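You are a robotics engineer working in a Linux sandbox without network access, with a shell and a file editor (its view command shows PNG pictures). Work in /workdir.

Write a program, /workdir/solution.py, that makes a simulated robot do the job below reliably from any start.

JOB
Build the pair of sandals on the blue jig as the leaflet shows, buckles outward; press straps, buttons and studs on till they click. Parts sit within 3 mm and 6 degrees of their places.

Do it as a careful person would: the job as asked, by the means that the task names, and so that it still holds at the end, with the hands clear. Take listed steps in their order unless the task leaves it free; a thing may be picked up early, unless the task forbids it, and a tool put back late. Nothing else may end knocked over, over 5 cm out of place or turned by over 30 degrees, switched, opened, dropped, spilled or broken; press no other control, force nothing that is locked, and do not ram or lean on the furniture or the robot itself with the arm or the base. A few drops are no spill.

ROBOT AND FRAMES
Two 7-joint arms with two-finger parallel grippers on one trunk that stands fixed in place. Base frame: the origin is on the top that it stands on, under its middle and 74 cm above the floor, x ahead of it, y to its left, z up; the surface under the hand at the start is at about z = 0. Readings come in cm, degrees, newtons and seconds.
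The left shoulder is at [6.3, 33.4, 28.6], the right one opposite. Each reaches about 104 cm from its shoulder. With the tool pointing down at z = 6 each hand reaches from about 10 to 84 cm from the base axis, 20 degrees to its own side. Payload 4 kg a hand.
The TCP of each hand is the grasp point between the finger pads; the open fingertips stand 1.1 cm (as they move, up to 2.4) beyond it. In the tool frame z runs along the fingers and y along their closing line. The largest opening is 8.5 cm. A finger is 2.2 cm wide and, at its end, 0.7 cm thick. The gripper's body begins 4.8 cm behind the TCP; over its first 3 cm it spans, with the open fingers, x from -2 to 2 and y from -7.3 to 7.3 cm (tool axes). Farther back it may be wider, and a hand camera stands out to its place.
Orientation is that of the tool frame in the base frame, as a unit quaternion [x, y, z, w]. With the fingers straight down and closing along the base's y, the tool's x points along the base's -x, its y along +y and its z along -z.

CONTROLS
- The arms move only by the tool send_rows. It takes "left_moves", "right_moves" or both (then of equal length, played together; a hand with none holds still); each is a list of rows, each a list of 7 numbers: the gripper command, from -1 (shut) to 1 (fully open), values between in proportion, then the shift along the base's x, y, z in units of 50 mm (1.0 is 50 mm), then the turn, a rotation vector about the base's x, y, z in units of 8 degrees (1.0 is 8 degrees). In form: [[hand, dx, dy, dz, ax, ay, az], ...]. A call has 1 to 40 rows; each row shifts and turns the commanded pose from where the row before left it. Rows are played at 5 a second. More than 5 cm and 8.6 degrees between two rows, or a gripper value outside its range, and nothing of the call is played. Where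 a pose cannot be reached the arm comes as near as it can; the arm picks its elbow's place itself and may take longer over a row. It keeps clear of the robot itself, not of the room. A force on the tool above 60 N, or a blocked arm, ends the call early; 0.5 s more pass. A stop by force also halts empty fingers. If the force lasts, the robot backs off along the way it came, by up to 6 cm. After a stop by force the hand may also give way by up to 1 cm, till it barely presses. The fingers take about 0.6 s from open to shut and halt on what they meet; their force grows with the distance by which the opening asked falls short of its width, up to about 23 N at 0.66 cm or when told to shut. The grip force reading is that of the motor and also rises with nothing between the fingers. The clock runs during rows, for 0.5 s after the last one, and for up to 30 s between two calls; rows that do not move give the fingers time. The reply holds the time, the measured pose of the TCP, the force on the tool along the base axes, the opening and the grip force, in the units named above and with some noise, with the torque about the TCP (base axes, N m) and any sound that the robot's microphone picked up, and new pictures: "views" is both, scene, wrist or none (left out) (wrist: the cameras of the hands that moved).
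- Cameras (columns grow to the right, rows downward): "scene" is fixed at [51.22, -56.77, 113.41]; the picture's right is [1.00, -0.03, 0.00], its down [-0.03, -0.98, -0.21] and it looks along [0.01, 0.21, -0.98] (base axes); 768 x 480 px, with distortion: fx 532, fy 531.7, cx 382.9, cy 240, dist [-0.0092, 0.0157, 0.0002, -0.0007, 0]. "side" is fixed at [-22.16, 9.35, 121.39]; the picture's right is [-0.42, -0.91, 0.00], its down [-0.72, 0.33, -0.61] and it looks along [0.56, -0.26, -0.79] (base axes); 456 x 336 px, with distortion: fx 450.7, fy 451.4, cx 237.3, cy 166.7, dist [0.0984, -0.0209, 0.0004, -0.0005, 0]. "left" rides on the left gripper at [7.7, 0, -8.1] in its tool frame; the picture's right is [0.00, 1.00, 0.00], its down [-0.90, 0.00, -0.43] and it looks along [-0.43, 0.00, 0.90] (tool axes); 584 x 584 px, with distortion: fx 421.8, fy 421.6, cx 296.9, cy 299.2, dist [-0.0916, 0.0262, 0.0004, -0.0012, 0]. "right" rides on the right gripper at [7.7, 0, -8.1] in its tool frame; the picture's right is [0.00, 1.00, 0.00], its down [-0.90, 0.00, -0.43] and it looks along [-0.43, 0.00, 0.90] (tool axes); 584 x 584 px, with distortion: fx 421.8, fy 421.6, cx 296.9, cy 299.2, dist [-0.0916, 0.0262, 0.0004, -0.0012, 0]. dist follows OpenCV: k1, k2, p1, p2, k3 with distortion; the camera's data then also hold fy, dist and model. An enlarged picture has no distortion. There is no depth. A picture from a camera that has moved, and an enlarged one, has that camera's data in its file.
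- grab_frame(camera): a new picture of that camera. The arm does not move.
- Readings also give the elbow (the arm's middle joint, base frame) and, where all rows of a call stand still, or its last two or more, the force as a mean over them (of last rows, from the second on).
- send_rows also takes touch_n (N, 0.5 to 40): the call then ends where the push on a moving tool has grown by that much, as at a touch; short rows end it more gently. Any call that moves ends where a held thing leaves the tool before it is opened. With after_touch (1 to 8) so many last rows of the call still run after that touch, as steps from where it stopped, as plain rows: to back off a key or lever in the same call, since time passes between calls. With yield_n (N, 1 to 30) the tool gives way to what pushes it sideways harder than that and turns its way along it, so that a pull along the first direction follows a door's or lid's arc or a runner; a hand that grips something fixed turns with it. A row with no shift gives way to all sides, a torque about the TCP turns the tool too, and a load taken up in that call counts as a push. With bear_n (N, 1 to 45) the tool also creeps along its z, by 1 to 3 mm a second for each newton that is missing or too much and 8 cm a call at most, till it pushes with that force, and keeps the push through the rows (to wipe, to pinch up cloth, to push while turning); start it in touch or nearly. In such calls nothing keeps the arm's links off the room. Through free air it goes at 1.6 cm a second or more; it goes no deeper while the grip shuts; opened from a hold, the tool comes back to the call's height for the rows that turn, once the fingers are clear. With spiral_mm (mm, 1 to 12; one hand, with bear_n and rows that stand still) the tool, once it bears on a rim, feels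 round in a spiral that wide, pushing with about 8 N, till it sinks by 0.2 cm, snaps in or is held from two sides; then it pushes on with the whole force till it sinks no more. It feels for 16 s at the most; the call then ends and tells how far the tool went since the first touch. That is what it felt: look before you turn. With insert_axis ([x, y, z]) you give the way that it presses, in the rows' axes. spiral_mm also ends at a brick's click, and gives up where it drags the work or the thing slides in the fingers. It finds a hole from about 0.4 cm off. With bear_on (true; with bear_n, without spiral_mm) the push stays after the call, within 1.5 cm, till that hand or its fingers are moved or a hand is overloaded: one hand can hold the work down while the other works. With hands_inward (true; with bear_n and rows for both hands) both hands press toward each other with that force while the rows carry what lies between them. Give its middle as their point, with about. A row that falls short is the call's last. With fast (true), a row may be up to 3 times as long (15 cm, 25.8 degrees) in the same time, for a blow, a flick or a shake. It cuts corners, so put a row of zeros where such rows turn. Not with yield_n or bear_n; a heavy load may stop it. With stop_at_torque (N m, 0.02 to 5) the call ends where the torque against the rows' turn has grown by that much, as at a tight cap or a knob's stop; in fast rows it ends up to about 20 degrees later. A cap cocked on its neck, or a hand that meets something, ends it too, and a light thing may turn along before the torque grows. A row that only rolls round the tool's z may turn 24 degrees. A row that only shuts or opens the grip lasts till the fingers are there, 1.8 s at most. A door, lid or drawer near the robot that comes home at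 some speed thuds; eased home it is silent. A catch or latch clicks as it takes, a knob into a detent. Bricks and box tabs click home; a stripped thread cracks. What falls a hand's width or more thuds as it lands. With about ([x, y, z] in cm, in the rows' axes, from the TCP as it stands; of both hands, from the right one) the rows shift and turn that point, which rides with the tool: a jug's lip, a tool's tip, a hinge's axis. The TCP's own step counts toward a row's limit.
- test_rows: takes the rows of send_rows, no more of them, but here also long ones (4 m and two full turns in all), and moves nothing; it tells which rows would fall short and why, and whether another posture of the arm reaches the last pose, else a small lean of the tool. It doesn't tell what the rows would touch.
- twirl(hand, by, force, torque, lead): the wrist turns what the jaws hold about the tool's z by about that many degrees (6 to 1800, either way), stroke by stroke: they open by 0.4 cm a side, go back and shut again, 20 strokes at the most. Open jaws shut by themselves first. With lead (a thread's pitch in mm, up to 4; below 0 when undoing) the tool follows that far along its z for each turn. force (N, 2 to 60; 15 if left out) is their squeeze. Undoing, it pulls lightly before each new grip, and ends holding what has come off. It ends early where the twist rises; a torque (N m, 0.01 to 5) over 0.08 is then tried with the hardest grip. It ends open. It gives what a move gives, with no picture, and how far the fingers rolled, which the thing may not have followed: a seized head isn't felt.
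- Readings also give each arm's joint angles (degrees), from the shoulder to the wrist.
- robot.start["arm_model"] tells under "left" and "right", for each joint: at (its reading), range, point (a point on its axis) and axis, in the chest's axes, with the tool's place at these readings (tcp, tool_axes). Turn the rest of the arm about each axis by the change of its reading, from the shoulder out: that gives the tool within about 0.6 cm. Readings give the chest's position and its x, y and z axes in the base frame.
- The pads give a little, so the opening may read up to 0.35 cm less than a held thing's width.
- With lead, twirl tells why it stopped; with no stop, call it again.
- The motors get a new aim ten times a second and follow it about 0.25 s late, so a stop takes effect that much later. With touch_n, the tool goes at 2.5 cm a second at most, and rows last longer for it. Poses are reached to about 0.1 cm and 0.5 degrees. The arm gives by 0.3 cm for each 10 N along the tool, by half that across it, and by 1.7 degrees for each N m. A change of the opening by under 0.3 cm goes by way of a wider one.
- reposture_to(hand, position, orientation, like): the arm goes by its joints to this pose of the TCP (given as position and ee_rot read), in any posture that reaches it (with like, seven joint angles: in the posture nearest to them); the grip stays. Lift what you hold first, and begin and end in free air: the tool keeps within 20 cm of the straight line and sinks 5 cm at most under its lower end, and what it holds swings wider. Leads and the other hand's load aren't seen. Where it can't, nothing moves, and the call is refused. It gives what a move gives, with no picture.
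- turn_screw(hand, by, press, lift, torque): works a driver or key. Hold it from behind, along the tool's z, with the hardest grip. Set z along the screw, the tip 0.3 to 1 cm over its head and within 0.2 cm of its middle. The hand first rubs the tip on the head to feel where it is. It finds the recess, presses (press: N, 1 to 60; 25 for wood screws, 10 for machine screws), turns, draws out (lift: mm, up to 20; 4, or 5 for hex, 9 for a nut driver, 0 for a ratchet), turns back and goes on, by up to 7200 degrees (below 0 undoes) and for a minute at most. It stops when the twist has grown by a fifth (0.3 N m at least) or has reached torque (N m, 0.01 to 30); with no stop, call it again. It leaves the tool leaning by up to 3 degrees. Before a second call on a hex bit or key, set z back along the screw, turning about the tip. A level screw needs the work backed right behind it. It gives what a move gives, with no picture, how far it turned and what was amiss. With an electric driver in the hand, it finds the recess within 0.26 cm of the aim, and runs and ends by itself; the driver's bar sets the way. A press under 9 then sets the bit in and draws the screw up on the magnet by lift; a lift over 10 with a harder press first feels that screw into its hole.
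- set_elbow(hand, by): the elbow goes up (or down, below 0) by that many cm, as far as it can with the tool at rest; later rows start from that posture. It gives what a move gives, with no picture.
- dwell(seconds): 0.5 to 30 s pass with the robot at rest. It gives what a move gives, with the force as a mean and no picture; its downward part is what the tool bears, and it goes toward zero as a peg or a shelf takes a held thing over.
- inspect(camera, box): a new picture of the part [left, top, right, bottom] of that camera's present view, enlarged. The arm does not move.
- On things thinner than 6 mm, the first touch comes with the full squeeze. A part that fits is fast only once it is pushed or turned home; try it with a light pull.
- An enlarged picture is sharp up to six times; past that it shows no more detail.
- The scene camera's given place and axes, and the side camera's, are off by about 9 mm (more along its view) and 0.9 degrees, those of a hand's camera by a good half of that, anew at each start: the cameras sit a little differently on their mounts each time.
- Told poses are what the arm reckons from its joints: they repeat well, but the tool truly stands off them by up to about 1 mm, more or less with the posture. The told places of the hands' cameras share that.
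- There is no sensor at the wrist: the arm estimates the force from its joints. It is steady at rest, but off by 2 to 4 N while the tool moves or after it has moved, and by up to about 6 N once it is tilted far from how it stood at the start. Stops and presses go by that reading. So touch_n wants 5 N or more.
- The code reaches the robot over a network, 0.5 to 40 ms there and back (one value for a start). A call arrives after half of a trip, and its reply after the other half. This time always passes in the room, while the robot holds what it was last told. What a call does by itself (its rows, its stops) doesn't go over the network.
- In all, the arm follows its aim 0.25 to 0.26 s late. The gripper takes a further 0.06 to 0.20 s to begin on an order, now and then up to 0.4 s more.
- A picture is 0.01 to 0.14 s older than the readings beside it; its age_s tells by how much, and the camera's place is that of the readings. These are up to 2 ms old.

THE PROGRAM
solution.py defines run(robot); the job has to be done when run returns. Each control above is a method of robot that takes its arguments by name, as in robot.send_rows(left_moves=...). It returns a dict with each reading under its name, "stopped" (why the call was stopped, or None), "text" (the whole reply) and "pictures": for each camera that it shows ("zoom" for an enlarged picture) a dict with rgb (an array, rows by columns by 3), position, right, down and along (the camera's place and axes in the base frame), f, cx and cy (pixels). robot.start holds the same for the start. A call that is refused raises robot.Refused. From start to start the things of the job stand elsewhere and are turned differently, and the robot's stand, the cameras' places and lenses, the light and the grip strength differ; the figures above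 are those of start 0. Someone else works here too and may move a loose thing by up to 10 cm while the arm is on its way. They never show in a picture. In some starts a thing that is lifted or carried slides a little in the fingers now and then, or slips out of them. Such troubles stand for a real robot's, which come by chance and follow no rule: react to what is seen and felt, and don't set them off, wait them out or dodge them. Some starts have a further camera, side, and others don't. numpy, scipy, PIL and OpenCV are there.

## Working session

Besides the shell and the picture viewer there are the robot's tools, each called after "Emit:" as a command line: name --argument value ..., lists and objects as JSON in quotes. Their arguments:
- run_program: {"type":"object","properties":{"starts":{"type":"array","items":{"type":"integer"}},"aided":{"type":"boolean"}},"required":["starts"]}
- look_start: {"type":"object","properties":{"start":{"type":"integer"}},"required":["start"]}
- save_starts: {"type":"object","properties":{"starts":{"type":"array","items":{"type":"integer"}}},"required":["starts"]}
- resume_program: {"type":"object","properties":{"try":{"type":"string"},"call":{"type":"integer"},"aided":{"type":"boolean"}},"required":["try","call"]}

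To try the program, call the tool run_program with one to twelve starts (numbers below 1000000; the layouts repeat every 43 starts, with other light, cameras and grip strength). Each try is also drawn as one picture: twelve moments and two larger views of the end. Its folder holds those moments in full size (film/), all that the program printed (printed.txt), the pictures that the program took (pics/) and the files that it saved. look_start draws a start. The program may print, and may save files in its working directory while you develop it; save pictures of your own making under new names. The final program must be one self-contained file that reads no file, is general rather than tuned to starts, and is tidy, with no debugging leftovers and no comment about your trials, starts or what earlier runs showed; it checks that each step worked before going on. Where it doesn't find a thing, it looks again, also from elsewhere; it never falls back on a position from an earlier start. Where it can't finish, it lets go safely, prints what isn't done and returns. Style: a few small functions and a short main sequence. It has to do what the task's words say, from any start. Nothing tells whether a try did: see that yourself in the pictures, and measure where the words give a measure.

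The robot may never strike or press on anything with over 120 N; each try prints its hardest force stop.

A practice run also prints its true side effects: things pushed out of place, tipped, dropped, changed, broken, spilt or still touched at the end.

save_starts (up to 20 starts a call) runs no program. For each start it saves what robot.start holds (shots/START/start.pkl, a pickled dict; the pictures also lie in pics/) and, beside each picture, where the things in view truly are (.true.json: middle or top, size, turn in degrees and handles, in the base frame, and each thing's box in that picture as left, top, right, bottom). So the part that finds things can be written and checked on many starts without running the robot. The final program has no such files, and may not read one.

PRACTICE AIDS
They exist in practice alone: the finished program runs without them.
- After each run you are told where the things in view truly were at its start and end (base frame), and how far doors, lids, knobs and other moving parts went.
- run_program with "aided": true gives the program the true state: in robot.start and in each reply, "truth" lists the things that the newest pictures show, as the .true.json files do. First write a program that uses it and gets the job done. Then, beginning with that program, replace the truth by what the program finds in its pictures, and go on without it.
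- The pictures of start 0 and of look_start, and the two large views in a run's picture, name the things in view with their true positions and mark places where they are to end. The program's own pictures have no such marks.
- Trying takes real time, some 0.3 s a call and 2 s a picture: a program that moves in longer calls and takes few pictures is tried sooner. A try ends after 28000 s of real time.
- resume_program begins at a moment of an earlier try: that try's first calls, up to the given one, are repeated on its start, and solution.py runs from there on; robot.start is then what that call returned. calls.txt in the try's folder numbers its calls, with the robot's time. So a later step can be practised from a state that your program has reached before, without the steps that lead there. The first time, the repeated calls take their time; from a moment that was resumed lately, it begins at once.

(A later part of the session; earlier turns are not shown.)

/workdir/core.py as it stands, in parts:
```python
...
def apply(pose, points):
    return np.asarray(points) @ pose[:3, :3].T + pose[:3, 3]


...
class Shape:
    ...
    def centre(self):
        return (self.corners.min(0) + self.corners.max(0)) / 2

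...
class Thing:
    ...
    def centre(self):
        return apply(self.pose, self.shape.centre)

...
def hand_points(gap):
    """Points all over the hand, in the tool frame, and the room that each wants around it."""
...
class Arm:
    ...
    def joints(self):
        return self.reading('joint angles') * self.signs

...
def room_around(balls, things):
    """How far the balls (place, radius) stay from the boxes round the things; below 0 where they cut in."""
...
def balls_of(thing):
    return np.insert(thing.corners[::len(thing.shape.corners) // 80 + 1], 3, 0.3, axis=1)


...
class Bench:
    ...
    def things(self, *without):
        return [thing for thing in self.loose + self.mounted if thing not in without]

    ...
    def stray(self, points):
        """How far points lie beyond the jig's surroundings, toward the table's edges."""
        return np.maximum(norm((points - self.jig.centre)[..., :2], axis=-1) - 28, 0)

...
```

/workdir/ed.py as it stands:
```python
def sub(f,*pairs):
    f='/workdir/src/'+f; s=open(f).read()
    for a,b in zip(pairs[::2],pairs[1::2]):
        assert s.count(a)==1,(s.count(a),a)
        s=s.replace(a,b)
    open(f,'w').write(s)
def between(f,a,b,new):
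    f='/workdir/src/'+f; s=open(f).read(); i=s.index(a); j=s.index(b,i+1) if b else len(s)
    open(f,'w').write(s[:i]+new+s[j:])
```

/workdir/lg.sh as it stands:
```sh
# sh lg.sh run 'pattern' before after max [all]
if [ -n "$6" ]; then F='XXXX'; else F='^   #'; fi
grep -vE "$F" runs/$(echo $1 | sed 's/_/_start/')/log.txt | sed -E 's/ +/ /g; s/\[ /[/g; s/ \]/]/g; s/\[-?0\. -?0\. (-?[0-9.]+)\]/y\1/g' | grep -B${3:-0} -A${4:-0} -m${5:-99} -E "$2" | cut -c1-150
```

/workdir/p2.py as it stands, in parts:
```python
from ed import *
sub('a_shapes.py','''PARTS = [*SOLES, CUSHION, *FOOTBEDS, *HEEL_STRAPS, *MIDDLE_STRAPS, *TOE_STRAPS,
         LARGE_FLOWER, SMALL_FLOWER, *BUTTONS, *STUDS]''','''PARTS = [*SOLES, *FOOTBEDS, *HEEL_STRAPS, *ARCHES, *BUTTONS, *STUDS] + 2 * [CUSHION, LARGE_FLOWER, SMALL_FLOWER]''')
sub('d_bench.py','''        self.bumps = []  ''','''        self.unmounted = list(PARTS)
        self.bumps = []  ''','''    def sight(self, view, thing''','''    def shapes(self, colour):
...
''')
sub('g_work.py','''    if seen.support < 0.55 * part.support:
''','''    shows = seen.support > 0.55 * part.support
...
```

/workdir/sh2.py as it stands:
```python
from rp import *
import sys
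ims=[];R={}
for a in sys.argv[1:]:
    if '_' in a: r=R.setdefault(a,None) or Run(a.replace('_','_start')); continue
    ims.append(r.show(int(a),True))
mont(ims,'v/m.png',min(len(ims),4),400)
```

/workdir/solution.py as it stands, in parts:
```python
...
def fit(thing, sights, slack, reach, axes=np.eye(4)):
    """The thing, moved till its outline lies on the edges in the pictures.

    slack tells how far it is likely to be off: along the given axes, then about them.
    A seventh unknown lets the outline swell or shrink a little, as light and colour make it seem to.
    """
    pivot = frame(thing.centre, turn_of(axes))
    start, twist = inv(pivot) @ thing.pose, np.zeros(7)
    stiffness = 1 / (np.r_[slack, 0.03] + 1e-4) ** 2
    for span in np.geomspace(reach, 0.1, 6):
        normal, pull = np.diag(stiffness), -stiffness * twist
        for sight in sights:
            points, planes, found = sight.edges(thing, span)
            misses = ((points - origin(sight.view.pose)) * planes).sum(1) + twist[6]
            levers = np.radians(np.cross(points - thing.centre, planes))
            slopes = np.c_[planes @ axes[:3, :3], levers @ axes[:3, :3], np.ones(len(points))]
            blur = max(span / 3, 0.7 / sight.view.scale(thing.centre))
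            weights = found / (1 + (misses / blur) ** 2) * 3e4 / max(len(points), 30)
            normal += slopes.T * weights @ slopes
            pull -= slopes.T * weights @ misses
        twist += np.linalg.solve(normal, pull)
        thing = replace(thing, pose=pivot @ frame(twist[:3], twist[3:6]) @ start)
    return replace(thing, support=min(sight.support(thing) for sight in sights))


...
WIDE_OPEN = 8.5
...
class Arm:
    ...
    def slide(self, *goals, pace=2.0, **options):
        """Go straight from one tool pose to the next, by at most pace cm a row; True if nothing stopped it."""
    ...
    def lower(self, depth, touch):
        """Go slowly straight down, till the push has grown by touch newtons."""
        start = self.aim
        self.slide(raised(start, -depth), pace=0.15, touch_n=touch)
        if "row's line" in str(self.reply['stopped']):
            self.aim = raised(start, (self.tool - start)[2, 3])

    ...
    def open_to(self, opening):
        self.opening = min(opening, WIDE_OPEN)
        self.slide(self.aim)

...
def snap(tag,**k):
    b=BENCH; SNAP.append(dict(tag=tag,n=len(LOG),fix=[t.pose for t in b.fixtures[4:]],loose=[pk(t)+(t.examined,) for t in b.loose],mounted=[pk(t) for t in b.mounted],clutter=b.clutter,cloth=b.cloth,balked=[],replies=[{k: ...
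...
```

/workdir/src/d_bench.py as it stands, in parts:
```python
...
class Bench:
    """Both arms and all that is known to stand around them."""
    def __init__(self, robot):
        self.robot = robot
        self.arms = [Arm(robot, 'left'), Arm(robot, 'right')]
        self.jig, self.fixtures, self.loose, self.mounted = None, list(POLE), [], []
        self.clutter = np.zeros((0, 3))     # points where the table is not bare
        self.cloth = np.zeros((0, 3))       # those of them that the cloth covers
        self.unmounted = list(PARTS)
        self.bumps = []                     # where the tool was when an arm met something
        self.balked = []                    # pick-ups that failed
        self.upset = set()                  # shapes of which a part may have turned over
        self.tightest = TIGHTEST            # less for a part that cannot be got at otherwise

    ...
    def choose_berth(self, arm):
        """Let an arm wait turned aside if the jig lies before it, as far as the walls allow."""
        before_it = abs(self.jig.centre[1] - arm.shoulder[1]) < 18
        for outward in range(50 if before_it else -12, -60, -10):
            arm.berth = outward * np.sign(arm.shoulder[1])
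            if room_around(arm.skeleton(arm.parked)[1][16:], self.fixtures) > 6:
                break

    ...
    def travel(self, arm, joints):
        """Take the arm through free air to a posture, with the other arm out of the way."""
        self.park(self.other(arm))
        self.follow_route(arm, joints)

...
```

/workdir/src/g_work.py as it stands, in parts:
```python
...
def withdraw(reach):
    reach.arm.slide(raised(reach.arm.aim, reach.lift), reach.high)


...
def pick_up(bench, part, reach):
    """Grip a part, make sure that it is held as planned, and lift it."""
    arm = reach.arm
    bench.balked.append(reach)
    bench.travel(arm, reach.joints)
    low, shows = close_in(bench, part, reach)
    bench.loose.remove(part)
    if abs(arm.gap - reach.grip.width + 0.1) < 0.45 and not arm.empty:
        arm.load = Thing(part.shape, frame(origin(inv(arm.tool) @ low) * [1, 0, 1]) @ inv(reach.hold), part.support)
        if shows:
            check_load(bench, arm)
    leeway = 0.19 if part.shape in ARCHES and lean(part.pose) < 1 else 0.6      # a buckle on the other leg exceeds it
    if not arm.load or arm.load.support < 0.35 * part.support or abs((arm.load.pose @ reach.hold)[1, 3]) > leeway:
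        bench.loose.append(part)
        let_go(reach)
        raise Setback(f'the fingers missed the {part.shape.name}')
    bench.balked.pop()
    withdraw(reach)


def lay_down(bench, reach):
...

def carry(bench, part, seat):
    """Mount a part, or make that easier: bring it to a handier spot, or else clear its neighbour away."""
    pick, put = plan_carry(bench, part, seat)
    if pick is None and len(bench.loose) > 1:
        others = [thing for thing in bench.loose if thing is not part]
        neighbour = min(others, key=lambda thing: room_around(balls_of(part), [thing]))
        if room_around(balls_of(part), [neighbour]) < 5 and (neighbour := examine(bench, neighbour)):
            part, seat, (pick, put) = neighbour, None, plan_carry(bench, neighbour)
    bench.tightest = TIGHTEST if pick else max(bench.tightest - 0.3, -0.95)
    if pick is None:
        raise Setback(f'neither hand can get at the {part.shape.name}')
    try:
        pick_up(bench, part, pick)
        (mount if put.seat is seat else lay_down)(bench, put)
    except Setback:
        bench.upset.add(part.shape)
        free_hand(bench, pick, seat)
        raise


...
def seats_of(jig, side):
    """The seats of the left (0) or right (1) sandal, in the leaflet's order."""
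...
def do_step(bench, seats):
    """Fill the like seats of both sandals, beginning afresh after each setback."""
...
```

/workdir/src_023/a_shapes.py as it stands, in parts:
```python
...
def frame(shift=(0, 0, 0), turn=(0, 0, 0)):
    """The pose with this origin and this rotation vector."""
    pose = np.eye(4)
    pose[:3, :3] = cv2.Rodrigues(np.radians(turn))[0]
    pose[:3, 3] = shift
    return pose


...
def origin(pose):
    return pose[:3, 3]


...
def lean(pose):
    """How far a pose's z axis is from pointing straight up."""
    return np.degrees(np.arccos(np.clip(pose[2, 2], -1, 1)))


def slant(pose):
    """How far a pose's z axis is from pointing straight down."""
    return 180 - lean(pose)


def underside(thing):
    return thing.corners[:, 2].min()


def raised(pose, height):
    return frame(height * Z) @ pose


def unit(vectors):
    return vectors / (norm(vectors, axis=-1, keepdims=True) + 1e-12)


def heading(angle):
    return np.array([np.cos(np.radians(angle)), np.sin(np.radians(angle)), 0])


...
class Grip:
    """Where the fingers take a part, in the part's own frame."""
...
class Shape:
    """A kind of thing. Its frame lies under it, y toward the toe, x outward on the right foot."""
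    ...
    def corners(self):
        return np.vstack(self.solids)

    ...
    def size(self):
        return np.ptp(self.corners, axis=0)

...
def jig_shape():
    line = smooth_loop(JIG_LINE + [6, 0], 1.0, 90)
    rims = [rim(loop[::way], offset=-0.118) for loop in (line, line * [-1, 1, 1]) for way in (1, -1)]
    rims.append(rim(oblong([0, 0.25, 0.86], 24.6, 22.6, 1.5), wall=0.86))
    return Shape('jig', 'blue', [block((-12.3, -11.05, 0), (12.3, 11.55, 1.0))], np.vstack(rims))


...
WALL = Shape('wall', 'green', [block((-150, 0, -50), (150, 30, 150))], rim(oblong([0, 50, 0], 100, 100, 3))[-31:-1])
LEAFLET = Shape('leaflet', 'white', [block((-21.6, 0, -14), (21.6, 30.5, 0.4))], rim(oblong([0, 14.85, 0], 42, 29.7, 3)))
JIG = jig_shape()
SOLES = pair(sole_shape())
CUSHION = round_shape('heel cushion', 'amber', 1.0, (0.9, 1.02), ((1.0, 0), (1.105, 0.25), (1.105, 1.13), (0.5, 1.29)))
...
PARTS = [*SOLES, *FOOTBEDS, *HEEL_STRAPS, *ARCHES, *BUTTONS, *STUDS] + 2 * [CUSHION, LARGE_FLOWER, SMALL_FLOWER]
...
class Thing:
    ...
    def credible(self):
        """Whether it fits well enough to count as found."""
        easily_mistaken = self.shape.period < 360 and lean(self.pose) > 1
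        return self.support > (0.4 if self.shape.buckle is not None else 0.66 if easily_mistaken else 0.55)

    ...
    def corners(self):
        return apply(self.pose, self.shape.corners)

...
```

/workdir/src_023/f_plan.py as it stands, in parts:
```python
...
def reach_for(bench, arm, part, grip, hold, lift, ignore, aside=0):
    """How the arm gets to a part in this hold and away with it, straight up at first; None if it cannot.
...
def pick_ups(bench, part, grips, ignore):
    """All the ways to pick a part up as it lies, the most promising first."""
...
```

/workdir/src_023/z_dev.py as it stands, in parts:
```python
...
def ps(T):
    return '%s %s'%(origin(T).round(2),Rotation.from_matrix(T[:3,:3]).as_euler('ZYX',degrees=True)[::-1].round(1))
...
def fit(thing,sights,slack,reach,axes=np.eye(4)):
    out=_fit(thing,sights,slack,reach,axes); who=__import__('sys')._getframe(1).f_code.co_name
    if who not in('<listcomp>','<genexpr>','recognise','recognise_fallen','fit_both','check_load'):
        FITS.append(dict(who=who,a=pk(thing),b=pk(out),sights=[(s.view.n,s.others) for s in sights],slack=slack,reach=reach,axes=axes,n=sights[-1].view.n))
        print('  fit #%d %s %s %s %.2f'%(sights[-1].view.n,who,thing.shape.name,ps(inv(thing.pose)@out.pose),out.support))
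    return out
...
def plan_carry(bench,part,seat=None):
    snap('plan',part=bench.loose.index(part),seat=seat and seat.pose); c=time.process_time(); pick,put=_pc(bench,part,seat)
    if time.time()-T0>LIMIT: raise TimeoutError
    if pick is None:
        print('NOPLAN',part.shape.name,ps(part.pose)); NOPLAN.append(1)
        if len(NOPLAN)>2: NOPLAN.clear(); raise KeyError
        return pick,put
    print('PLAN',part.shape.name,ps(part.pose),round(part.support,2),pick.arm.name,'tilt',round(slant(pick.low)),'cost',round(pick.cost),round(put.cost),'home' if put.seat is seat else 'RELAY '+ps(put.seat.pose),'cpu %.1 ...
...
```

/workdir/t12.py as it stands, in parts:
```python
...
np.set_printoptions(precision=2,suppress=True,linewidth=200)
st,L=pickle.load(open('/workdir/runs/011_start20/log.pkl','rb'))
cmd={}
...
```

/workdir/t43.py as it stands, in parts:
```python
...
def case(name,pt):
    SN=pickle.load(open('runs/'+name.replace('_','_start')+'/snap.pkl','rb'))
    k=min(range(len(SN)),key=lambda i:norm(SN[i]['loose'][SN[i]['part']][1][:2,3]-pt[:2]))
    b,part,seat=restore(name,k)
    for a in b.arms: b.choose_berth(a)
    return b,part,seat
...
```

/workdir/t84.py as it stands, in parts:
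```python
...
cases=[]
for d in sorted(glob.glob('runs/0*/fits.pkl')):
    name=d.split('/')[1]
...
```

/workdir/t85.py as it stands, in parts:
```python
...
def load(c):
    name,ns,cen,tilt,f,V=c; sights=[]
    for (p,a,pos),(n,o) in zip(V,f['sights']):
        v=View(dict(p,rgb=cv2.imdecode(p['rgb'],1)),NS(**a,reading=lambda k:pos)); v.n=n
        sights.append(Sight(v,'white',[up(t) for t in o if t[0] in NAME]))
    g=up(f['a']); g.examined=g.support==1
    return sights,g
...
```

```bash
cd /workdir && sed -i "s/'fit_both','check_load')/'fit_both','check_load','standing_flowers')/" src/z_dev.py && sh build.sh; cat o1.txt o2.txt | grep -v '^  fit' | awk '{printf "%s:%s%s ", $1,$5,($0~/BAD/?"BAD":"")}'; echo; sh lg.sh 023_51 'slipped' 3 22 1
```

```text
0:0.75 1:0.75 2:0.77 3:0.74 4:0.85 5:0.94 6:0.97 7:0.94 8:0.74 9:0.93 10:0.73 11:0.72 12:0.73 13:0.75 14:0.75 15:0.79 16:0.78 17:0.86 18:0.62 19:0.60 20:0.75 21:0.64 22:0.63 23:0.67 24:0.71 25:0.64 26:0.72 27:0.63 28:0.59 29:0.96 30:0.76 31:0.97 32:0.85 33:0.97 34:0.92 35:0.88 36:0.85 
PLAN left middle strap [16.93 -18.26 0.] y131.9 0.93 left tilt 0 cost 26 40 home cpu 0.1
 fit #274 close_in left middle strap [0.05 -0.14 -0.] y-1. 1.00
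 load #277 [-0.05 -0.01 -0.] y-0.2 0.88
Setback: the left middle strap slipped out of the fingers.
 fit #286 settled left middle strap y0. y0. 0.00
 see #283 #286 left middle strap (1.00) -> left middle strap [17.03 -18.28 0.] y131.4 0.00 cpu 0.2
 see #295 #292 right middle strap (0.79) -> right middle strap [74.08 -49.5 0.] y153.9 0.65 cpu 0.3
 fit #292 face_buckle right middle strap [-0.31 0.02 0.] y0. 0.97
PLAN right middle strap [74.08 -49.5 0.] y-26.1 0.65 right tilt 10 cost 111 57 RELAY [62.12 -10.99 -0.] y0. cpu 4.4
 fit #298 close_in right middle strap [-0.01 0.13 -0.] y0.4 0.99
 load #301 [-0.03 0.05 -0.] y1. 0.97
 load #307 y0. y0. 1.06
 see #316 #314 right middle strap (1.00) -> right middle strap [62.11 -11.03 0.] y-0.9 0.91 cpu 0.7
 fit #314 face_buckle right middle strap [0.02 -0.03 0.] y-0.5 0.96
PLAN right middle strap [62.11 -11.03 0.] y-0.9 0.91 right tilt 0 cost 7 7 home cpu 0.1
 fit #319 close_in right middle strap [0.08 -0. -0.] y-0.3 0.99
 load #322 [0.02 0.05 -0.] y-1.4 0.74
 load #326 [0.06 0.03 -0.02] [-1. -0.6 0.6] 0.91
 load #328 y0. y-0. 0.72
 fit #328 aim_at right sole [0.06 0.05 0.02] y-0.4 0.98
 INS right middle strap OK #328 [0.04 -0.] 0.05/3 -0.06/3<snap> -0.06/3
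 see #339 #337 right toe strap (0.74) -> right toe strap [68.56 -53.6 0.] y169.4 0.74 cpu 0.5
 fit #337 face_buckle right toe strap [-0.03 0.13 0.] y-1.1 0.91
 see #341 #343 left toe strap (0.86) -> left toe strap [38.68 15.22 0.] y15.2 0.78 cpu 0.3
 fit #343 face_buckle left toe strap [-0. -0.05 -0.] y-1. 0.97
 see #359 #357 left middle strap (0.28) -> left middle strap [0.98 -4.9 0.99] [87.9 12.1 39.2] 0.47 cpu 8.8
```

```bash
cd /workdir && python3 - <<'E'
from ed import *
sub('a_shapes.py',"self.shape.period < 360 and lean(self.pose) > 1","self.shape.period == 30 and lean(self.pose) > 1")
E
sh build.sh; sh lg.sh 023_51 'slipped' 8 0 1 all;  sh lg.sh 023_51 'see #359' 0 150 1 | grep -vE 'toe strap|-> left middle strap.* 0\.[012]. cpu' | head -40
```

```text
 #273 t491 send l p[17.04 -18.35 9.14] Fy0. gap 6.54 
 fit #274 close_in left middle strap [0.05 -0.14 -0.] y-1. 1.00
 #275 t495 send l p[17.11 -18.22 3.29] Fy1. gap 6.54 
 #276 t497 send l p[17.11 -18.23 3.32] Fy1. gap 5.51 
 load #277 [-0.05 -0.01 -0.] y-0.2 0.88
 #278 t500 send l p[17.1 -18.42 13.78] F[1. -0. 1.] gap 0.00 stopped in row 7 (left hand): the held thing left the tool; the commanded pose is now the
 #279 t501 send l p[17.11 -18.42 13.77] F[1. -0. 1.] gap 8.51 
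 #280 t502 send l p[17.11 -18.42 13.77] F[1. -0. 1.] gap 8.51 
Setback: the left middle strap slipped out of the fingers.
 see #359 #357 left middle strap (0.28) -> left middle strap [0.98 -4.9 0.99] [87.9 12.1 39.2] 0.47 cpu 8.8
 see #367 #363 left middle strap (0.47) -> left middle strap [0.98 -4.92 0.94] [88.7 10.4 39.9] 0.69 cpu 7.6
PLAN left middle strap [0.98 -4.92 0.94] [88.7 10.4 39.9] 0.69 left tilt 44 cost 730 421 RELAY [36.33 -44.67 -0.] y0. cpu 1.8
 fit #371 close_in left middle strap [0.22 -0.15 0.06] [0.3 -1.6 -0.] 0.96
Setback: the fingers missed the left middle strap.
 see #378 #381 left middle strap (0.69) -> left middle strap [1.01 -4.83 0.84] [89.4 9.7 39.9] 0.68 cpu 9.2
PLAN left middle strap [1.01 -4.83 0.84] [89.4 9.7 39.9] 0.68 left tilt 44 cost 1355 428 RELAY [36.33 -44.67 -0.] y0. cpu 2.2
 fit #385 close_in left middle strap [0.12 -0.02 0.04] [0.2 -1.2 -0.] 0.97
Setback: the fingers missed the left middle strap.
 see #392 #395 left middle strap (0.68) -> left middle strap [1.02 -4.8 0.84] [89.8 9.5 39.9] 0.71 cpu 9.3
PLAN left middle strap [1.02 -4.8 0.84] [89.8 9.5 39.9] 0.71 left tilt 44 cost 1966 432 RELAY [36.33 -44.67 -0.] y0. cpu 1.4
 fit #399 close_in left middle strap [0.07 -0.05 0.01] [0.1 -0.7 -0.] 0.97
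Setback: the fingers missed the left middle strap.
 see #409 #406 left middle strap (0.71) -> left middle strap [1. -4.82 0.82] [89.4 9.7 39.8] 0.64 cpu 7.5
 see #414 #406 left middle strap (0.64) -> left middle strap [1.04 -4.8 0.86] [89.9 10.2 39.4] 0.65 cpu 6.4
PLAN left middle strap [1.04 -4.8 0.86] [89.9 10.2 39.4] 0.65 left tilt 44 cost 2574 433 RELAY [36.33 -44.67 -0.] y0. cpu 1.6
 fit #420 close_in left middle strap [0.1 -0.02 0.02] [0.2 -0.9 -0.] 0.97
Setback: the fingers missed the left middle strap.
 see #427 #430 left middle strap (0.65) -> left middle strap [1. -4.84 0.81] [89.5 9.6 40.] 0.69 cpu 9.0
PLAN left middle strap [1. -4.84 0.81] [89.5 9.6 40.] 0.69 left tilt 44 cost 3154 429 RELAY [36.33 -44.67 -0.] y0. cpu 2.0
 fit #434 close_in left middle strap [0.11 -0.01 0.03] [0.2 -1.1 -0.] 0.97
Setback: the fingers missed the left middle strap.
 see #441 #444 left middle strap (0.69) -> left middle strap [1.02 -4.83 0.85] [89.5 9.7 39.8] 0.67 cpu 9.7
PLAN left middle strap [1.02 -4.83 0.85] [89.5 9.7 39.8] 0.67 left tilt 44 cost 3754 429 RELAY [36.33 -44.67 -0.] y0. cpu 2.1
 fit #448 close_in left middle strap [0.1 -0.06 0.02] [0.2 -1. -0.] 0.97
Setback: the fingers missed the left middle strap.
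 see #458 #455 left middle strap (0.67) -> left middle strap [1. -4.82 0.82] [89.2 9.7 40.] 0.55 cpu 7.3
 see #463 #455 left middle strap (0.55) -> left middle strap [1.06 -4.77 0.91] [89.8 10.5 39.3] 0.52 cpu 4.8
 see #463 #466 left middle strap (0.52) -> left middle strap [1.06 -4.76 0.81] [90.1 9.3 39.2] 0.95 cpu 4.3
PLAN left middle strap [1.06 -4.76 0.81] [90.1 9.3 39.2] 0.95 left tilt 44 cost 4387 435 RELAY [36.33 -44.67 -0.] y0. cpu 1.0
 fit #472 close_in left middle strap y-0. y-0. 0.98
Setback: the fingers missed the left middle strap.
 see #482 #479 left middle strap (0.95) -> left middle strap [0.97 -4.82 0.78] [89.7 9.7 39.7] 0.70 cpu 4.6
PLAN left middle strap [0.97 -4.82 0.78] [89.7 9.7 39.7] 0.7 left tilt 44 cost 4958 430 RELAY [36.33 -44.67 -0.] y0. cpu 1.0
 fit #486 close_in left middle strap [0.12 0.03 0.09] [0.1 -0.7 -0.] 0.97
Setback: the fingers missed the left middle strap.
 see #493 #496 left middle strap (0.70) -> left middle strap [1.03 -4.82 0.82] [89.2 9.6 40.] 0.66 cpu 4.7
PLAN left middle strap [1.03 -4.82 0.82] [89.2 9.6 40.] 0.66 left tilt 44 cost 5558 426 RELAY [36.33 -44.67 -0.] y0. cpu 1.0
 fit #500 close_in left middle strap [0.07 -0.05 0.01] [0.2 -1. -0.] 0.98
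Setback: the fingers missed the left middle strap.
```

```bash
cd /workdir && sh lg.sh 023_51 'fit #371' 3 6 1 all; sh lg.sh 023_51 'fit #472' 3 6 1 all; python3 sh2.py 023_51 357 363 371 472
```

```text
 #368 t691 repo r p[26.59 -57.53 54.81] F[1. 2. 0.] gap 8.51 [-27 -1 22 62 0 110 127] 
 #369 t694 repo l p[6.86 -12.85 13.35] Fy1. gap 8.51 [73 56 -2 65 -22 97 -15] 
 #370 t700 send l p[1.04 -8.16 5.61] F[1. 0. 1.] gap 1.29 left hand out of reach, approached as far as the arm can: row 7 (row 7: the arm would meet t
 fit #371 close_in left middle strap [0.22 -0.15 0.06] [0.3 -1.6 -0.] 0.96
 #372 t701 send l p[0.92 -7.93 5.36] F[1. -0. -0.] gap 1.29 left hand out of reach, approached as far as the arm can: row 3 (row 3: the arm would meet
 #373 t702 send l p[0.93 -7.93 5.32] F[1. 0. -1.] gap 2.17 
 #374 t704 send l p[6.95 -12.81 13.36] F[1. 0. 0.] gap 2.17 
 #375 t706 send l p[6.95 -12.8 13.34] F[1. 0. 0.] gap 8.51 
Setback: the fingers missed the left middle strap.
 #376 t708 repo r p[26.62 -57.51 54.8] F[0. 2. 1.] gap 8.51 [-27 -1 22 63 0 110 127] 
 #469 t980 repo l p[9.79 -12.97 24.58] F[-1. -2. 0.] gap 8.51 [74 43 1 63 -17 101 -14] 
 #470 t981 repo l p[6.74 -12.99 13.31] F[1. -1. -1.] gap 8.51 [73 57 -1 64 -22 98 -16] 
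 #471 t987 send l p[1.12 -8.07 5.58] F[0. 1. -0.] gap 1.33 left hand out of reach, approached as far as the arm can: row 7 (row 7: the arm would meet 
 fit #472 close_in left middle strap y-0. y-0. 0.98
 #473 t988 send l p[1.02 -7.93 5.47] F[1. 1. -0.] gap 1.33 left hand out of reach, approached as far as the arm can: row 2 (row 2: the arm would meet 
 #474 t989 send l p[1.02 -7.93 5.47] F[1. 1. -0.] gap 2.24 
 #475 t991 send l p[6.79 -12.94 13.35] Fy-0. gap 2.24 
 #476 t992 send l p[6.79 -12.94 13.36] Fy-0. gap 8.51 
Setback: the fingers missed the left middle strap.
 #477 t994 repo r p[26.63 -57.51 54.8] Fy1. gap 8.51 [-27 -1 22 63 0 110 127] 
```

View /workdir/v/m.png

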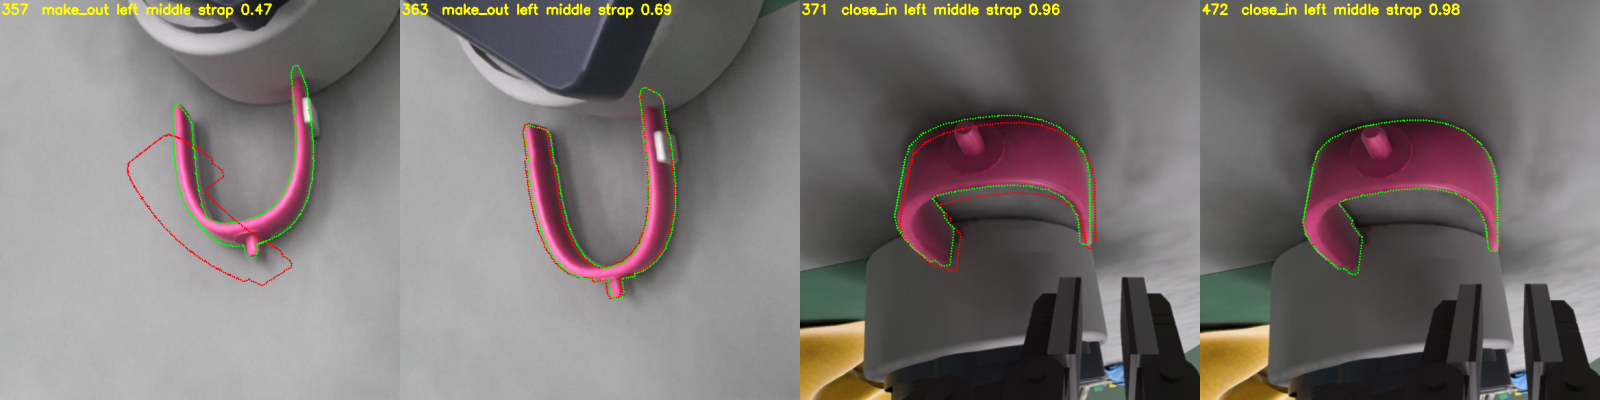

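```bash
cd /workdir && grep -m1 '#370 ' runs/023_start51/log.txt | cut -c60-300; cat sn.py; sed -n '1,30p' src/a_shapes.py; cat build.sh
```

```text
29  left hand out of reach, approached as far as the arm can: row 7 (row 7: the arm would meet the robot's body; short by 0.3 cm and 0.0 degrees)
from rp import *
def restore(name,k=-1,n=None):
    d='runs/'+name.replace('_','_start'); SN=pickle.load(open(d+'/snap.pkl','rb')); s=SN[k] if n is None else [x for x in SN if x['n']>=n][0]
    class R: Refused=KeyError; start=pickle.load(open(d+'/log.pkl','rb'))[0]
    b=Bench(R); b.fixtures+=[Thing(sh,p) for sh,p in zip((WALL,WALL,LEAFLET),s['fix'])]
    b.loose=[replace(up(t),examined=t[3]) for t in s['loose']]; b.mounted=[up(t) for t in s['mounted']]; b.jig=b.mounted[0]; b.clutter=s['clutter']; b.balked=s['balked']; b.cloth=s.get('cloth',b.cloth)
    for a,r in zip(b.arms,s['replies']): a.reply=r
    part=b.loose[s['part']]; seats=seats_of(b.jig,0)+seats_of(b.jig,1)
    for st in seats:
        if st.base.thing: st.thing=next((t for t in b.mounted if t.shape is st.shape and norm(origin(t.pose-st.pose))<1.5),None)
    seat=min((x for x in seats if x.shape is part.shape and x.base.thing),key=lambda x:norm(origin(x.pose-s['seat'])))
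    return b,part,seat
"""Build a pair of sandals on the blue jig, in the order that the leaflet shows.

Lengths are in cm and angles in degrees. A pose is a 4 x 4 matrix, in the base frame
unless its name says otherwise.
"""
from contextlib import suppress
from dataclasses import dataclass, field, replace
from functools import cached_property, lru_cache
from itertools import islice, product, takewhile
from operator import itemgetter

import cv2
import numpy as np
from numpy.linalg import inv, norm
from scipy.interpolate import CubicSpline
from scipy.ndimage import gaussian_filter1d
from scipy.optimize import least_squares
from scipy.spatial import KDTree
from scipy.spatial.distance import cdist
from scipy.spatial.transform import Rotation

X, Y, Z = np.eye(3)


class Setback(Exception):
    """A step did not work out as it was tried."""


# ---------------------------------------------------------------- geometry

cd /workdir; cat src/[a-y]_*.py > core.py; if [ "$1" = final ]; then cp core.py solution.py; else cat core.py src/z_dev.py > solution.py; fi; python3 -c "import solution"
```

```bash
cd /workdir && python3 - <<'E'
from ed import *
s=open('src/f_plan.py').read().rstrip('\n')
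s+='''


def drag_cost(bench, part, shift):
    """How bad it is to draw a part over the table by this much: for what is in the way, and for the next pick-up."""
    way = [replace(part, pose=frame(share * shift) @ part.pose) for share in (0.3, 0.6, 1)]
    room = min(room_around(balls_of(stop), bench.things(part) + bench.fixtures) for stop in way)
    swept = cdist(bench.clutter, [stop.centre for stop in way]) < part.shape.size.max() / 2 + 1
    onward = next((pick.cost for pick in pick_ups(bench, way[-1], part.shape.grips, [part])), 2000)
    return onward + 20 * swept.sum() + 50 * bench.stray(way[-1].centre) + 5000 * (room < 0)


def plan_drag(bench, part):
    """Both ends of a stroke in which shut fingers bear on a part and draw it into the open, or None."""
    tops = part.corners[part.corners[:, 2] > part.corners[:, 2].max() - 0.3]
    for shift in sorted((7 * heading(a) for a in range(0, 360, 30)), key=lambda way: drag_cost(bench, part, way))[:4]:
        spot = Thing(SPOT, frame(tops[(tops @ shift).argmax()] - 0.3 * unit(shift)))
        for start in sorted(pick_ups(bench, spot, SPOT.grips, [part]), key=lambda reach: reach.cost):
            moved = Thing(SPOT, frame(shift) @ spot.pose)
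            if end := reach_for(bench, start.arm, moved, start.grip, start.hold, 1.8, [part]):
                return start, end
    return None


'''
open('src/f_plan.py','w').write(s)
sub('a_shapes.py',"JIG = jig_shape()\n","SPOT = Shape('spot', 'black', [np.zeros((1, 3))], grips=[Grip(0 * Z, a, 0, 0, mounts=False) for a in range(0, 180, 20)])\nJIG = jig_shape()\n")
E
sh build.sh; cat > t86.py <<'E'
from t43 import *
import time
for c in (('023_51',[1,-4.9,1]),('016_28',[2.56,-44.48,2]),('016_23',[18.96,-40.77,2]),('016_28',[0.75,24.3,2]),('016_9',[-4.57,25.5,2]),('016_2',[103.6,-37.4,1])):
    b,part,seat=case(c[0],np.array(c[1])); t=time.time(); r=plan_drag(b,part)
    print(c[0],part.shape.name,ps(part.pose),'%.1f s'%(time.time()-t))
    if r: print('   ',r[0].arm.name,ps(r[0].low),round(slant(r[0].low)),round(r[0].cost),origin(r[1].low-r[0].low),r[0].joints.round())
E
python3 t86.py
```

```text
023_51 left middle strap [ 0.98 -4.92  0.94] [88.7 10.4 39.9] 5.7 s
    left [ 5.27 -8.5   4.59] [180.  20. -50.] 20 129 [ 6.06 -3.5   0.  ] [-82.  40.   0.  87. -11.  71. -26.]
016_28 right toe strap [  2.56 -44.48   0.  ] [ 0.  -0.  87.5] 36.7 s
016_23 right heel strap [ 18.96 -40.77   3.45] [  99.6  -55.4 -103. ] 3.5 s
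    right [ 15.82 -41.79   8.21] [180.  37. -30.] 37 201 [-7.  0.  0.] [-35.  28.   0. 125.  -3.  64.  -2.]
016_28 left heel strap [ 0.75 24.3   3.46] [89.8  0.1 78.1] 4.2 s
    right [ 6.36 24.9   7.11] [180.  43. -70.] 43 326 [ 3.5  -6.06  0.  ] [  75.   32.    0.  123.  -62.  -26. -147.]
016_9 left heel strap [-4.57 25.48  2.5 ] [ 75.9 -50.2  15.7] 3.5 s
    right [-3.11 20.67  8.56] [-180.  -37.  150.] 37 219 [ 6.06 -3.5   0.  ] [  78.   36.    0.  106.   59.   42. -118.]
016_2 right toe strap [103.6  -37.38   0.8 ] [ 91.2  -7.5 -38.3] 1.9 s
    right [ 98.48 -38.57   4.11] [180. -43.  10.] 43 442 [-7.  0.  0.] [ -9.  62.   0.  52.  29.  28. -40.]
```

```bash
cd /workdir && python3 - <<'E'
from ed import *
sub('a_shapes.py',"Grip(0 * Z, a, 0, 0, mounts=False)","Grip(0 * Z, a, 0, 0)")
sub('f_plan.py',"""    return onward + 20 * swept.sum() + 50 * bench.stray(way[-1].centre) + 5000 * (room < 0)
""","""    cramped = max(45 - min(norm(way[-1].centre - arm.shoulder) for arm in bench.arms), 0)
    return onward + 20 * swept.sum() + 50 * (bench.stray(way[-1].centre) + 2 * cramped) + 5000 * (room < 0)
""")
sub('d_bench.py',"""        self.upset = set() ""","""        self.stalls = 0                     # tries in a row that did not get a part off its spot
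        self.upset = set() """)
sub('g_work.py',"""    bench.balked.pop()
    withdraw(reach)
""","""    bench.balked.pop()
    bench.stalls = 0
    withdraw(reach)
""","""def carry(bench, part, seat):
    \"\"\"Mount a part, or make that easier: bring it to a handier spot, or else clear its neighbour away.\"\"\"
    pick, put""","""def drag(bench, part, start, end):
    \"\"\"Draw a part over the table under the shut fingertips.\"\"\"
    arm, shift = start.arm, end.low @ inv(start.low)
    bench.balked.append(start)
    bench.travel(arm, start.joints)
    arm.open_to(0)
    if reached := arm.slide(raised(start.low, 1), touch_n=10):
        arm.lower(1.5, 6)
        arm.slide(raised(arm.aim, -0.15), shift @ raised(arm.aim, -0.15), pace=0.4, touch_n=25)
        part.pose = shift @ part.pose
    withdraw(end if reached else start)
    arm.open_to(WIDE_OPEN)


def carry(bench, part, seat):
    \"\"\"Mount a part, or make that easier: bring it to a handier spot, clear its neighbour away, or drag it out.\"\"\"
    bench.stalls += 1
    if bench.stalls % 4 == 0 and underside(part) < 0.5 and (stroke := plan_drag(bench, part)):
        drag(bench, part, *stroke)
        return
    pick, put""")
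E
cat > resume.py <<'E'
# python3 resume.py 023_51 n stalls -> solution.py that restores the bench from the first snapshot at or after call n
import sys,pickle,os
os.system('sh build.sh')
name,n=sys.argv[1],int(sys.argv[2]); d='/workdir/runs/'+name.replace('_','_start')
s=[x for x in pickle.load(open(d+'/snap.pkl','rb')) if x['n']>=n][0]
start=pickle.load(open(d+'/log.pkl','rb'))[0]; V,F,M=pickle.load(open(d+'/fits.pkl','rb'))
import numpy as np,base64,zlib
lens={h:dict(start['pictures'][h],rgb=[0]*584) for h in M}
gains={v['arm']:v['gains'] for v in V}
blob=base64.b64encode(zlib.compress(pickle.dumps((dict(s,replies=None),lens,M,gains))))
open('solution.py','a').write('''
import base64,zlib
_S,_L,_M,_G=pickle.loads(zlib.decompress(base64.b64decode(%r)))
_run2=run
def _run(robot):
    robot.start['pictures']=_L; s=_S
    NAME={x.name:x for x in PARTS+[JIG]}; up=lambda t:Thing(NAME[t[0]],t[1],t[2])
    b=Bench(robot); b.fixtures+=[Thing(sh,p) for sh,p in zip((WALL,WALL,LEAFLET),s['fix'])]
    b.loose=[replace(up(t),examined=t[3]) for t in s['loose']]; b.mounted=[up(t) for t in s['mounted']]; b.jig=b.mounted[0]; b.clutter=s['clutter']; b.cloth=s.get('cloth',b.cloth)
    for a in b.arms: a.mount=_M[a.name]; a.gains=_G.get(a.name); b.choose_berth(a)
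    part=b.loose[s['part']]; steps=list(zip(seats_of(b.jig,0),seats_of(b.jig,1))); b.upset.add(part.shape); b.stalls=%s
    for st in sum(steps,()):
        if st.base.thing: st.thing=next((t for t in b.mounted if t.shape is st.shape and norm(origin(t.pose-st.pose))<1.5),None)
        if st.thing: b.unmounted.remove(st.shape)
    do_step(b,[p for p in steps if any(x.shape is part.shape for x in p)][0])
'''%(blob,sys.argv[3] if len(sys.argv)>3 else 0))
print('resume at call',s['n'])
E
python3 resume.py 023_51 367 3
```

```text
resume at call 367
```

Emit:
resume_program --try "023_start51" --call 367 --aided true

```text
start 51: the program ran to its end; ended at 1593 s after 265 calls; force stops 0; side effects: none; picture: runs/025_start51/film.png
truly, at the start (base frame, cm): left sandal sole middle [31.7, -8.5, 1.2], turned -45.0 degrees; left footbed middle [24.6, -0.7, 2.0], turned -48.0 degrees; heel cushion middle [40.0, 6.1, 0.6], turned -24.0 degrees; large flower middle [30.2, 11.3, 2.0], turned -48.0 degrees; small flower middle [26.2, 15.7, 2.0], turned -48.0 degrees; right sandal sole middle [58.8, -36.9, 1.2], turned -45.0 degrees; right footbed middle [65.3, -42.5, 2.0], turned -45.0 degrees; heel cushion middle [69.8, -17.3, 0.6], turned 76.0 degrees; large flower middle [81.3, -29.5, 2.0], turned -53.0 degrees; small flower middle [84.9, -34.3, 2.0], turned -53.0 degrees; left toe strap middle [38.7, 15.3, 3.1], turned 14.0 degrees; left middle strap middle [17.1, -18.2, 3.4], turned 131.0 degrees; left heel strap middle [15.0, 1.7, 2.6], turned -160.0 degrees; flower button middle [45.0, -1.5, 0.6], turned -88.0 degrees; strap stud middle [67.0, -27.3, 0.6], turned 129.0 degrees; right toe strap middle [68.6, -53.6, 3.1], turned 169.0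 degrees
truly, at the end (base frame, cm): left sandal sole middle [42.4, -16.1, 2.2], turned -45.0 degrees; left footbed middle [42.4, -16.1, 3.0], turned -45.0 degrees; heel cushion middle [38.3, -20.2, 2.7], turned -68.0 degrees; large flower middle [30.2, 11.3, 2.0], turned -48.0 degrees; small flower middle [26.2, 15.7, 2.0], turned -48.0 degrees; right sandal sole middle [51.1, -24.8, 2.2], turned -45.0 degrees; right footbed middle [51.1, -24.8, 3.0], turned -45.0 degrees; heel cushion middle [47.0, -28.9, 2.7], turned 62.0 degrees; large flower middle [81.3, -29.5, 2.0], turned -53.0 degrees; small flower middle [84.9, -34.3, 2.0], turned -53.0 degrees; left toe strap middle [38.7, 15.3, 3.1], turned 14.0 degrees; left middle strap middle [2.7, -7.2, 0.9], turned -139.0 degrees; left heel strap middle [37.9, -20.5, 4.2], turned -45.0 degrees; flower button middle [45.0, -1.5, 0.6], turned -88.0 degrees; strap stud middle [67.0, -27.3, 0.6], turned 129.0 degrees; right toe strap middle [68.6, -53.6, 3.1], turned 169.0 degrees
Setback: the fingers missed the left middle strap.
Setback: the fingers missed the left middle strap.
Setback: the fingers missed the left middle strap.
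Not done (dev): ['left middle strap'] a step failed again and again
END sim 1593 real 1883 cpu 342 pics 69
```

```bash
cd /workdir; head -24 runs/025_start51/log.txt | cut -c1-230; grep -n 'gap 0.0' runs/025_start51/log.txt | cut -c1-220 | sed -n '6,30p'; uptime
```

```text
   #1 t679 repo r p[15.07 -5.39 14.4 ] F[ 0.  3. -2.] gap 8.51 [ 46  38   2 107 -26  77 116] 
   #3 t682 repo r p[ 15.31 -17.73   9.62] F[ 2.  1. -0.] gap 8.51 [ -6  53  -2 132 -35  61 157] 
  see #2 #4 left middle strap (0.69) -> left middle strap [ 0.98 -4.9   1.09] [89.3  9.2 40.9] 0.63 cpu 8.1
   #5 t694 repo r p[ 7.58 -9.55 18.48] F[0. 1. 1.] gap 8.51 [ 58   2  -5 134 -23  50 134] 
  see #6 #2 left middle strap (0.63) -> left middle strap [ 0.96 -4.91  0.98] [89.4 10.1 39.6] 0.64 cpu 9.0
   #7 t706 repo r p[15.04 -5.37 14.42] F[ 2.  2. -1.] gap 8.51 [ 44  38  -1 107 -25  76 115] 
  see #6 #8 left middle strap (0.64) -> left middle strap [ 0.96 -4.91  0.97] [89.3 10.1 39.5] 0.68 cpu 8.7
   #9 t723 repo r p[ 26.58 -57.45  54.77] F[ 1.  2. -1.] gap 8.51 [-43   0   8  62   0 110 115] 
   #10 t727 repo l p[ 7.14 -9.54 13.23] F[ 1.  0. -0.] gap 8.51 [ 80  39  -1  89 -10  70 -26] 
   #11 t728 send l p[ 7.13 -9.55 13.21] F[ 1.  0. -0.] gap 0.00  
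   #12 t732 send l p[ 5.48 -7.54  5.56] F[0. 0. 1.] gap 0.00  
   #13 t735 send l p[ 5.53 -7.59  4.41] F[-1.  1.  2.] gap 0.00  TOUCH
   #14 t740 send l p[12.54 -7.55  4.26] F[-0. -0.  0.] gap 0.00  
   #15 t741 send l p[14.18 -9.45 13.23] F[ 0.  0. -0.] gap 0.00  
   #16 t743 send l p[14.17 -9.46 13.22] F[ 0.  0. -0.] gap 8.51  
   #17 t746 repo l p[14.88 -2.1  18.06] F[-1.  0.  2.] gap 8.51 [ 58  12   0 125 -33  39 -36] 
   #19 t749 repo l p[ 13.15 -13.01  18.4 ] F[ 1.  0. -0.] gap 8.51 [ 76  40  -2  75  -4  82 -17] 
  see #18 #20 left middle strap (0.68) -> left middle strap [ 0.39 -4.83  0.86] [89.5  9.7 41.9] 0.84 cpu 9.0
   #21 t760 repo l p[13.23 -7.39 15.99] F[-0. -0. -0.] gap 8.51 [ 59  35   0  98 -30  69 -43] 
   #23 t766 repo l p[ 10.25 -12.38  16.92] F[1. 0. 0.] gap 8.51 [ 72  43   0  77 -20  83  51] 
  see #24 #22 left middle strap (0.84) -> left middle strap [ 0.37 -4.86  0.8 ] [89.6 10.1 41.7] 0.87 cpu 8.3
PLAN left middle strap [ 0.37 -4.86  0.8 ] [89.6 10.1 41.7] 0.87 left tilt 44 cost 781 430 RELAY [ 36.33 -44.67  -0.  ] [0. 0. 0.] cpu 1.6
   #25 t780 repo l p[  6.61 -12.65  13.34] F[1. 0. 0.] gap 8.51 [ 72  56  -2  66 -23  95 -16] 
   #26 t786 send l p[ 0.81 -8.29  5.92] F[ 1. -0.  1.] gap 1.25  left hand out of reach, approached as far as the arm can: row 7 (row 7: the arm would meet the robot's body; short by 0.9 cm and 0.0 degrees)
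59:   #59 t884 send l p[  7.93 -11.51  13.23] F[1. 0. 0.] gap 0.00  
60:   #60 t888 send l p[ 4.33 -9.37  5.28] F[ 0. -0.  0.] gap 0.00  
61:   #61 t891 send l p[ 4.4  -9.47  4.39] F[1. 0. 1.] gap 0.00  TOUCH
62:   #62 t895 send l p[  7.77 -15.47   4.19] F[ 0.  0. -1.] gap 0.00  
63:   #63 t897 send l p[ 11.38 -17.59  13.22] F[1. 0. 0.] gap 0.00  
111:   #110 t1069 send r p[ 11.41 -10.42  13.12] F[ 1.  2. -1.] gap 0.00  
112:   #111 t1074 send r p[ 4.85 -9.36  5.16] F[2. 1. 1.] gap 0.00  
113:   #112 t1076 send r p[ 4.92 -9.37  4.31] F[2. 2. 1.] gap 0.00  TOUCH
114:   #113 t1081 send r p[  8.31 -15.44   4.15] F[ 0.  1. -2.] gap 0.00  
115:   #114 t1083 send r p[ 14.88 -16.65  13.1 ] F[1. 2. 0.] gap 0.00  
171:   #169 t1260 send l p[  7.02 -12.85  13.2 ] F[ 0.  1. -1.] gap 0.00  
172:   #170 t1265 send l p[ 4.36 -9.74  5.38] F[1. 0. 0.] gap 0.00  
173:   #171 t1267 send l p[ 4.42 -9.8   4.34] F[ 1.  1. -1.] gap 0.00  TOUCH
174:   #172 t1272 send l p[  7.75 -15.81   4.22] F[ 1. -0.  0.] gap 0.00  
175:   #173 t1274 send l p[ 10.44 -18.97  13.27] F[ 1. -0. -0.] gap 0.00  
224:   #221 t1444 send l p[16.88 -7.13 12.81] F[1. 0. 1.] gap 0.00  
225:   #222 t1451 send l p[ 5.48 -9.14  4.84] F[2. 0. 0.] gap 0.00  
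226:   #223 t1453 send l p[ 5.5  -9.17  3.96] F[ 1. -0.  3.] gap 0.00  TOUCH
227:   #224 t1458 send l p[  8.95 -15.24   3.8 ] F[2. 1. 2.] gap 0.00  
228:   #225 t1460 send l p[ 20.26 -13.22  12.85] F[2. 0. 1.] gap 0.00  
 04:57:10 up 15:41,  0 users,  load average: 1.12, 1.28, 1.33
```

```bash
cd /workdir && python3 - <<'E'
from ed import *
between('f_plan.py','def plan_drag',None,'''def plan_drag(bench, part):
    """Both ends of a stroke in which shut fingers hook into a fallen strap and draw it into the open, or None."""
    closed_side = unit((part.corners.mean(0) - part.centre) * [1, 1, 0])
    shifts = [9 * heading(a) for a in range(0, 360, 20) if heading(a) @ closed_side > 0.2]
    spot = Thing(SPOT, frame((*part.centre[:2], 0.6)))
    starts = [reach for reach in pick_ups(bench, spot, SPOT.grips, [part])
              if cdist(apply(reach.low, hand_points(0)[:, :3]), part.corners).min() > 0.55]
    for shift, start in product(sorted(shifts, key=lambda way: drag_cost(bench, part, way)),
                                sorted(starts, key=lambda reach: reach.cost)):
        if end := reach_for(bench, start.arm, Thing(SPOT, frame(shift) @ spot.pose), start.grip, start.hold, 3, [part]):
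            return start, end
    return None


''')
between('g_work.py','def drag(','def carry(','''def drag(bench, part, start, end):
    """Draw a strap over the table with the shut fingers."""
    arm = start.arm
    bench.balked.append(start)
    bench.travel(arm, start.joints)
    arm.open_to(0)
    if hooked := arm.slide(raised(start.low, start.lift), start.low, pace=0.5, touch_n=10):
        arm.slide(end.low, pace=0.5, touch_n=15)
        part.pose = arm.aim @ inv(start.low) @ part.pose
    withdraw(end if hooked else start)
    arm.open_to(WIDE_OPEN)


''')
sub('g_work.py',"bench.stalls % 4 == 0 and underside(part) < 0.5 and (stroke","bench.stalls % 4 == 0 and part.shape.buckle is not None and (stroke")
sub('z_dev.py',"    if time.time()-T0>LIMIT: raise TimeoutError\n","","            s.n+=1\n","            s.n+=1\n            if time.time()-T0>LIMIT: raise TimeoutError\n")
E
sed -i 's/^_run2=run/LIMIT=330/' resume.py; sh build.sh; python3 t86.py; python3 resume.py 023_51 367 3
```

```text
023_51 left middle strap [ 0.98 -4.92  0.94] [88.7 10.4 39.9] 0.8 s
    left [ 3.36 -7.75  3.35] [180.  30. -50.] 30 264 [9. 0. 0.] [-80.  47.   0.  76. -14.  84. -25.]
016_28 right toe strap [  2.56 -44.48   0.  ] [ 0.  -0.  87.5] 10.6 s
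016_23 right heel strap [ 18.96 -40.77   3.45] [  99.6  -55.4 -103. ] 2.4 s
016_28 left heel strap [ 0.75 24.3   3.46] [89.8  0.1 78.1] 1.4 s
016_9 left heel strap [-4.57 25.48  2.5 ] [ 75.9 -50.2  15.7] 1.3 s
016_2 right toe strap [103.6  -37.38   0.8 ] [ 91.2  -7.5 -38.3] 0.7 s
resume at call 367
```

Emit:
resume_program --try "023_start51" --call 367 --aided true

```text
start 51: the program ran to its end; ended at 907 s after 95 calls; force stops 0; side effects: none; picture: runs/026_start51/film.png
truly, at the start (base frame, cm): left sandal sole middle [31.7, -8.5, 1.2], turned -45.0 degrees; left footbed middle [24.6, -0.7, 2.0], turned -48.0 degrees; heel cushion middle [40.0, 6.1, 0.6], turned -24.0 degrees; large flower middle [30.2, 11.3, 2.0], turned -48.0 degrees; small flower middle [26.2, 15.7, 2.0], turned -48.0 degrees; right sandal sole middle [58.8, -36.9, 1.2], turned -45.0 degrees; right footbed middle [65.3, -42.5, 2.0], turned -45.0 degrees; heel cushion middle [69.8, -17.3, 0.6], turned 76.0 degrees; large flower middle [81.3, -29.5, 2.0], turned -53.0 degrees; small flower middle [84.9, -34.3, 2.0], turned -53.0 degrees; left toe strap middle [38.7, 15.3, 3.1], turned 14.0 degrees; left middle strap middle [17.1, -18.2, 3.4], turned 131.0 degrees; left heel strap middle [15.0, 1.7, 2.6], turned -160.0 degrees; flower button middle [45.0, -1.5, 0.6], turned -88.0 degrees; strap stud middle [67.0, -27.3, 0.6], turned 129.0 degrees; right toe strap middle [68.6, -53.6, 3.1], turned 169.0 degrees
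truly, at the end (base frame, cm): left sandal sole middle [42.4, -16.1, 2.2], turned -45.0 degrees; left footbed middle [42.4, -16.0, 3.0], turned -45.0 degrees; heel cushion middle [38.3, -20.2, 2.7], turned -68.0 degrees; large flower middle [30.2, 11.3, 2.0], turned -48.0 degrees; small flower middle [26.2, 15.7, 2.0], turned -48.0 degrees; right sandal sole middle [51.1, -24.8, 2.2], turned -45.0 degrees; right footbed middle [51.1, -24.8, 3.0], turned -45.0 degrees; heel cushion middle [47.0, -28.9, 2.7], turned 62.0 degrees; large flower middle [81.3, -29.5, 2.0], turned -53.0 degrees; small flower middle [84.9, -34.3, 2.0], turned -53.0 degrees; left toe strap middle [38.7, 15.3, 3.1], turned 14.0 degrees; left middle strap middle [41.8, -16.4, 5.0], turned -45.0 degrees; left heel strap middle [37.9, -20.5, 4.2], turned -45.0 degrees; flower button middle [45.0, -1.5, 0.6], turned -88.0 degrees; strap stud middle [67.0, -27.3, 0.6], turned 129.0 degrees; right toe strap middle [68.6, -53.6, 3.1], turned 169.0 degrees
END sim 907 real 294 cpu 51 pics 22
```

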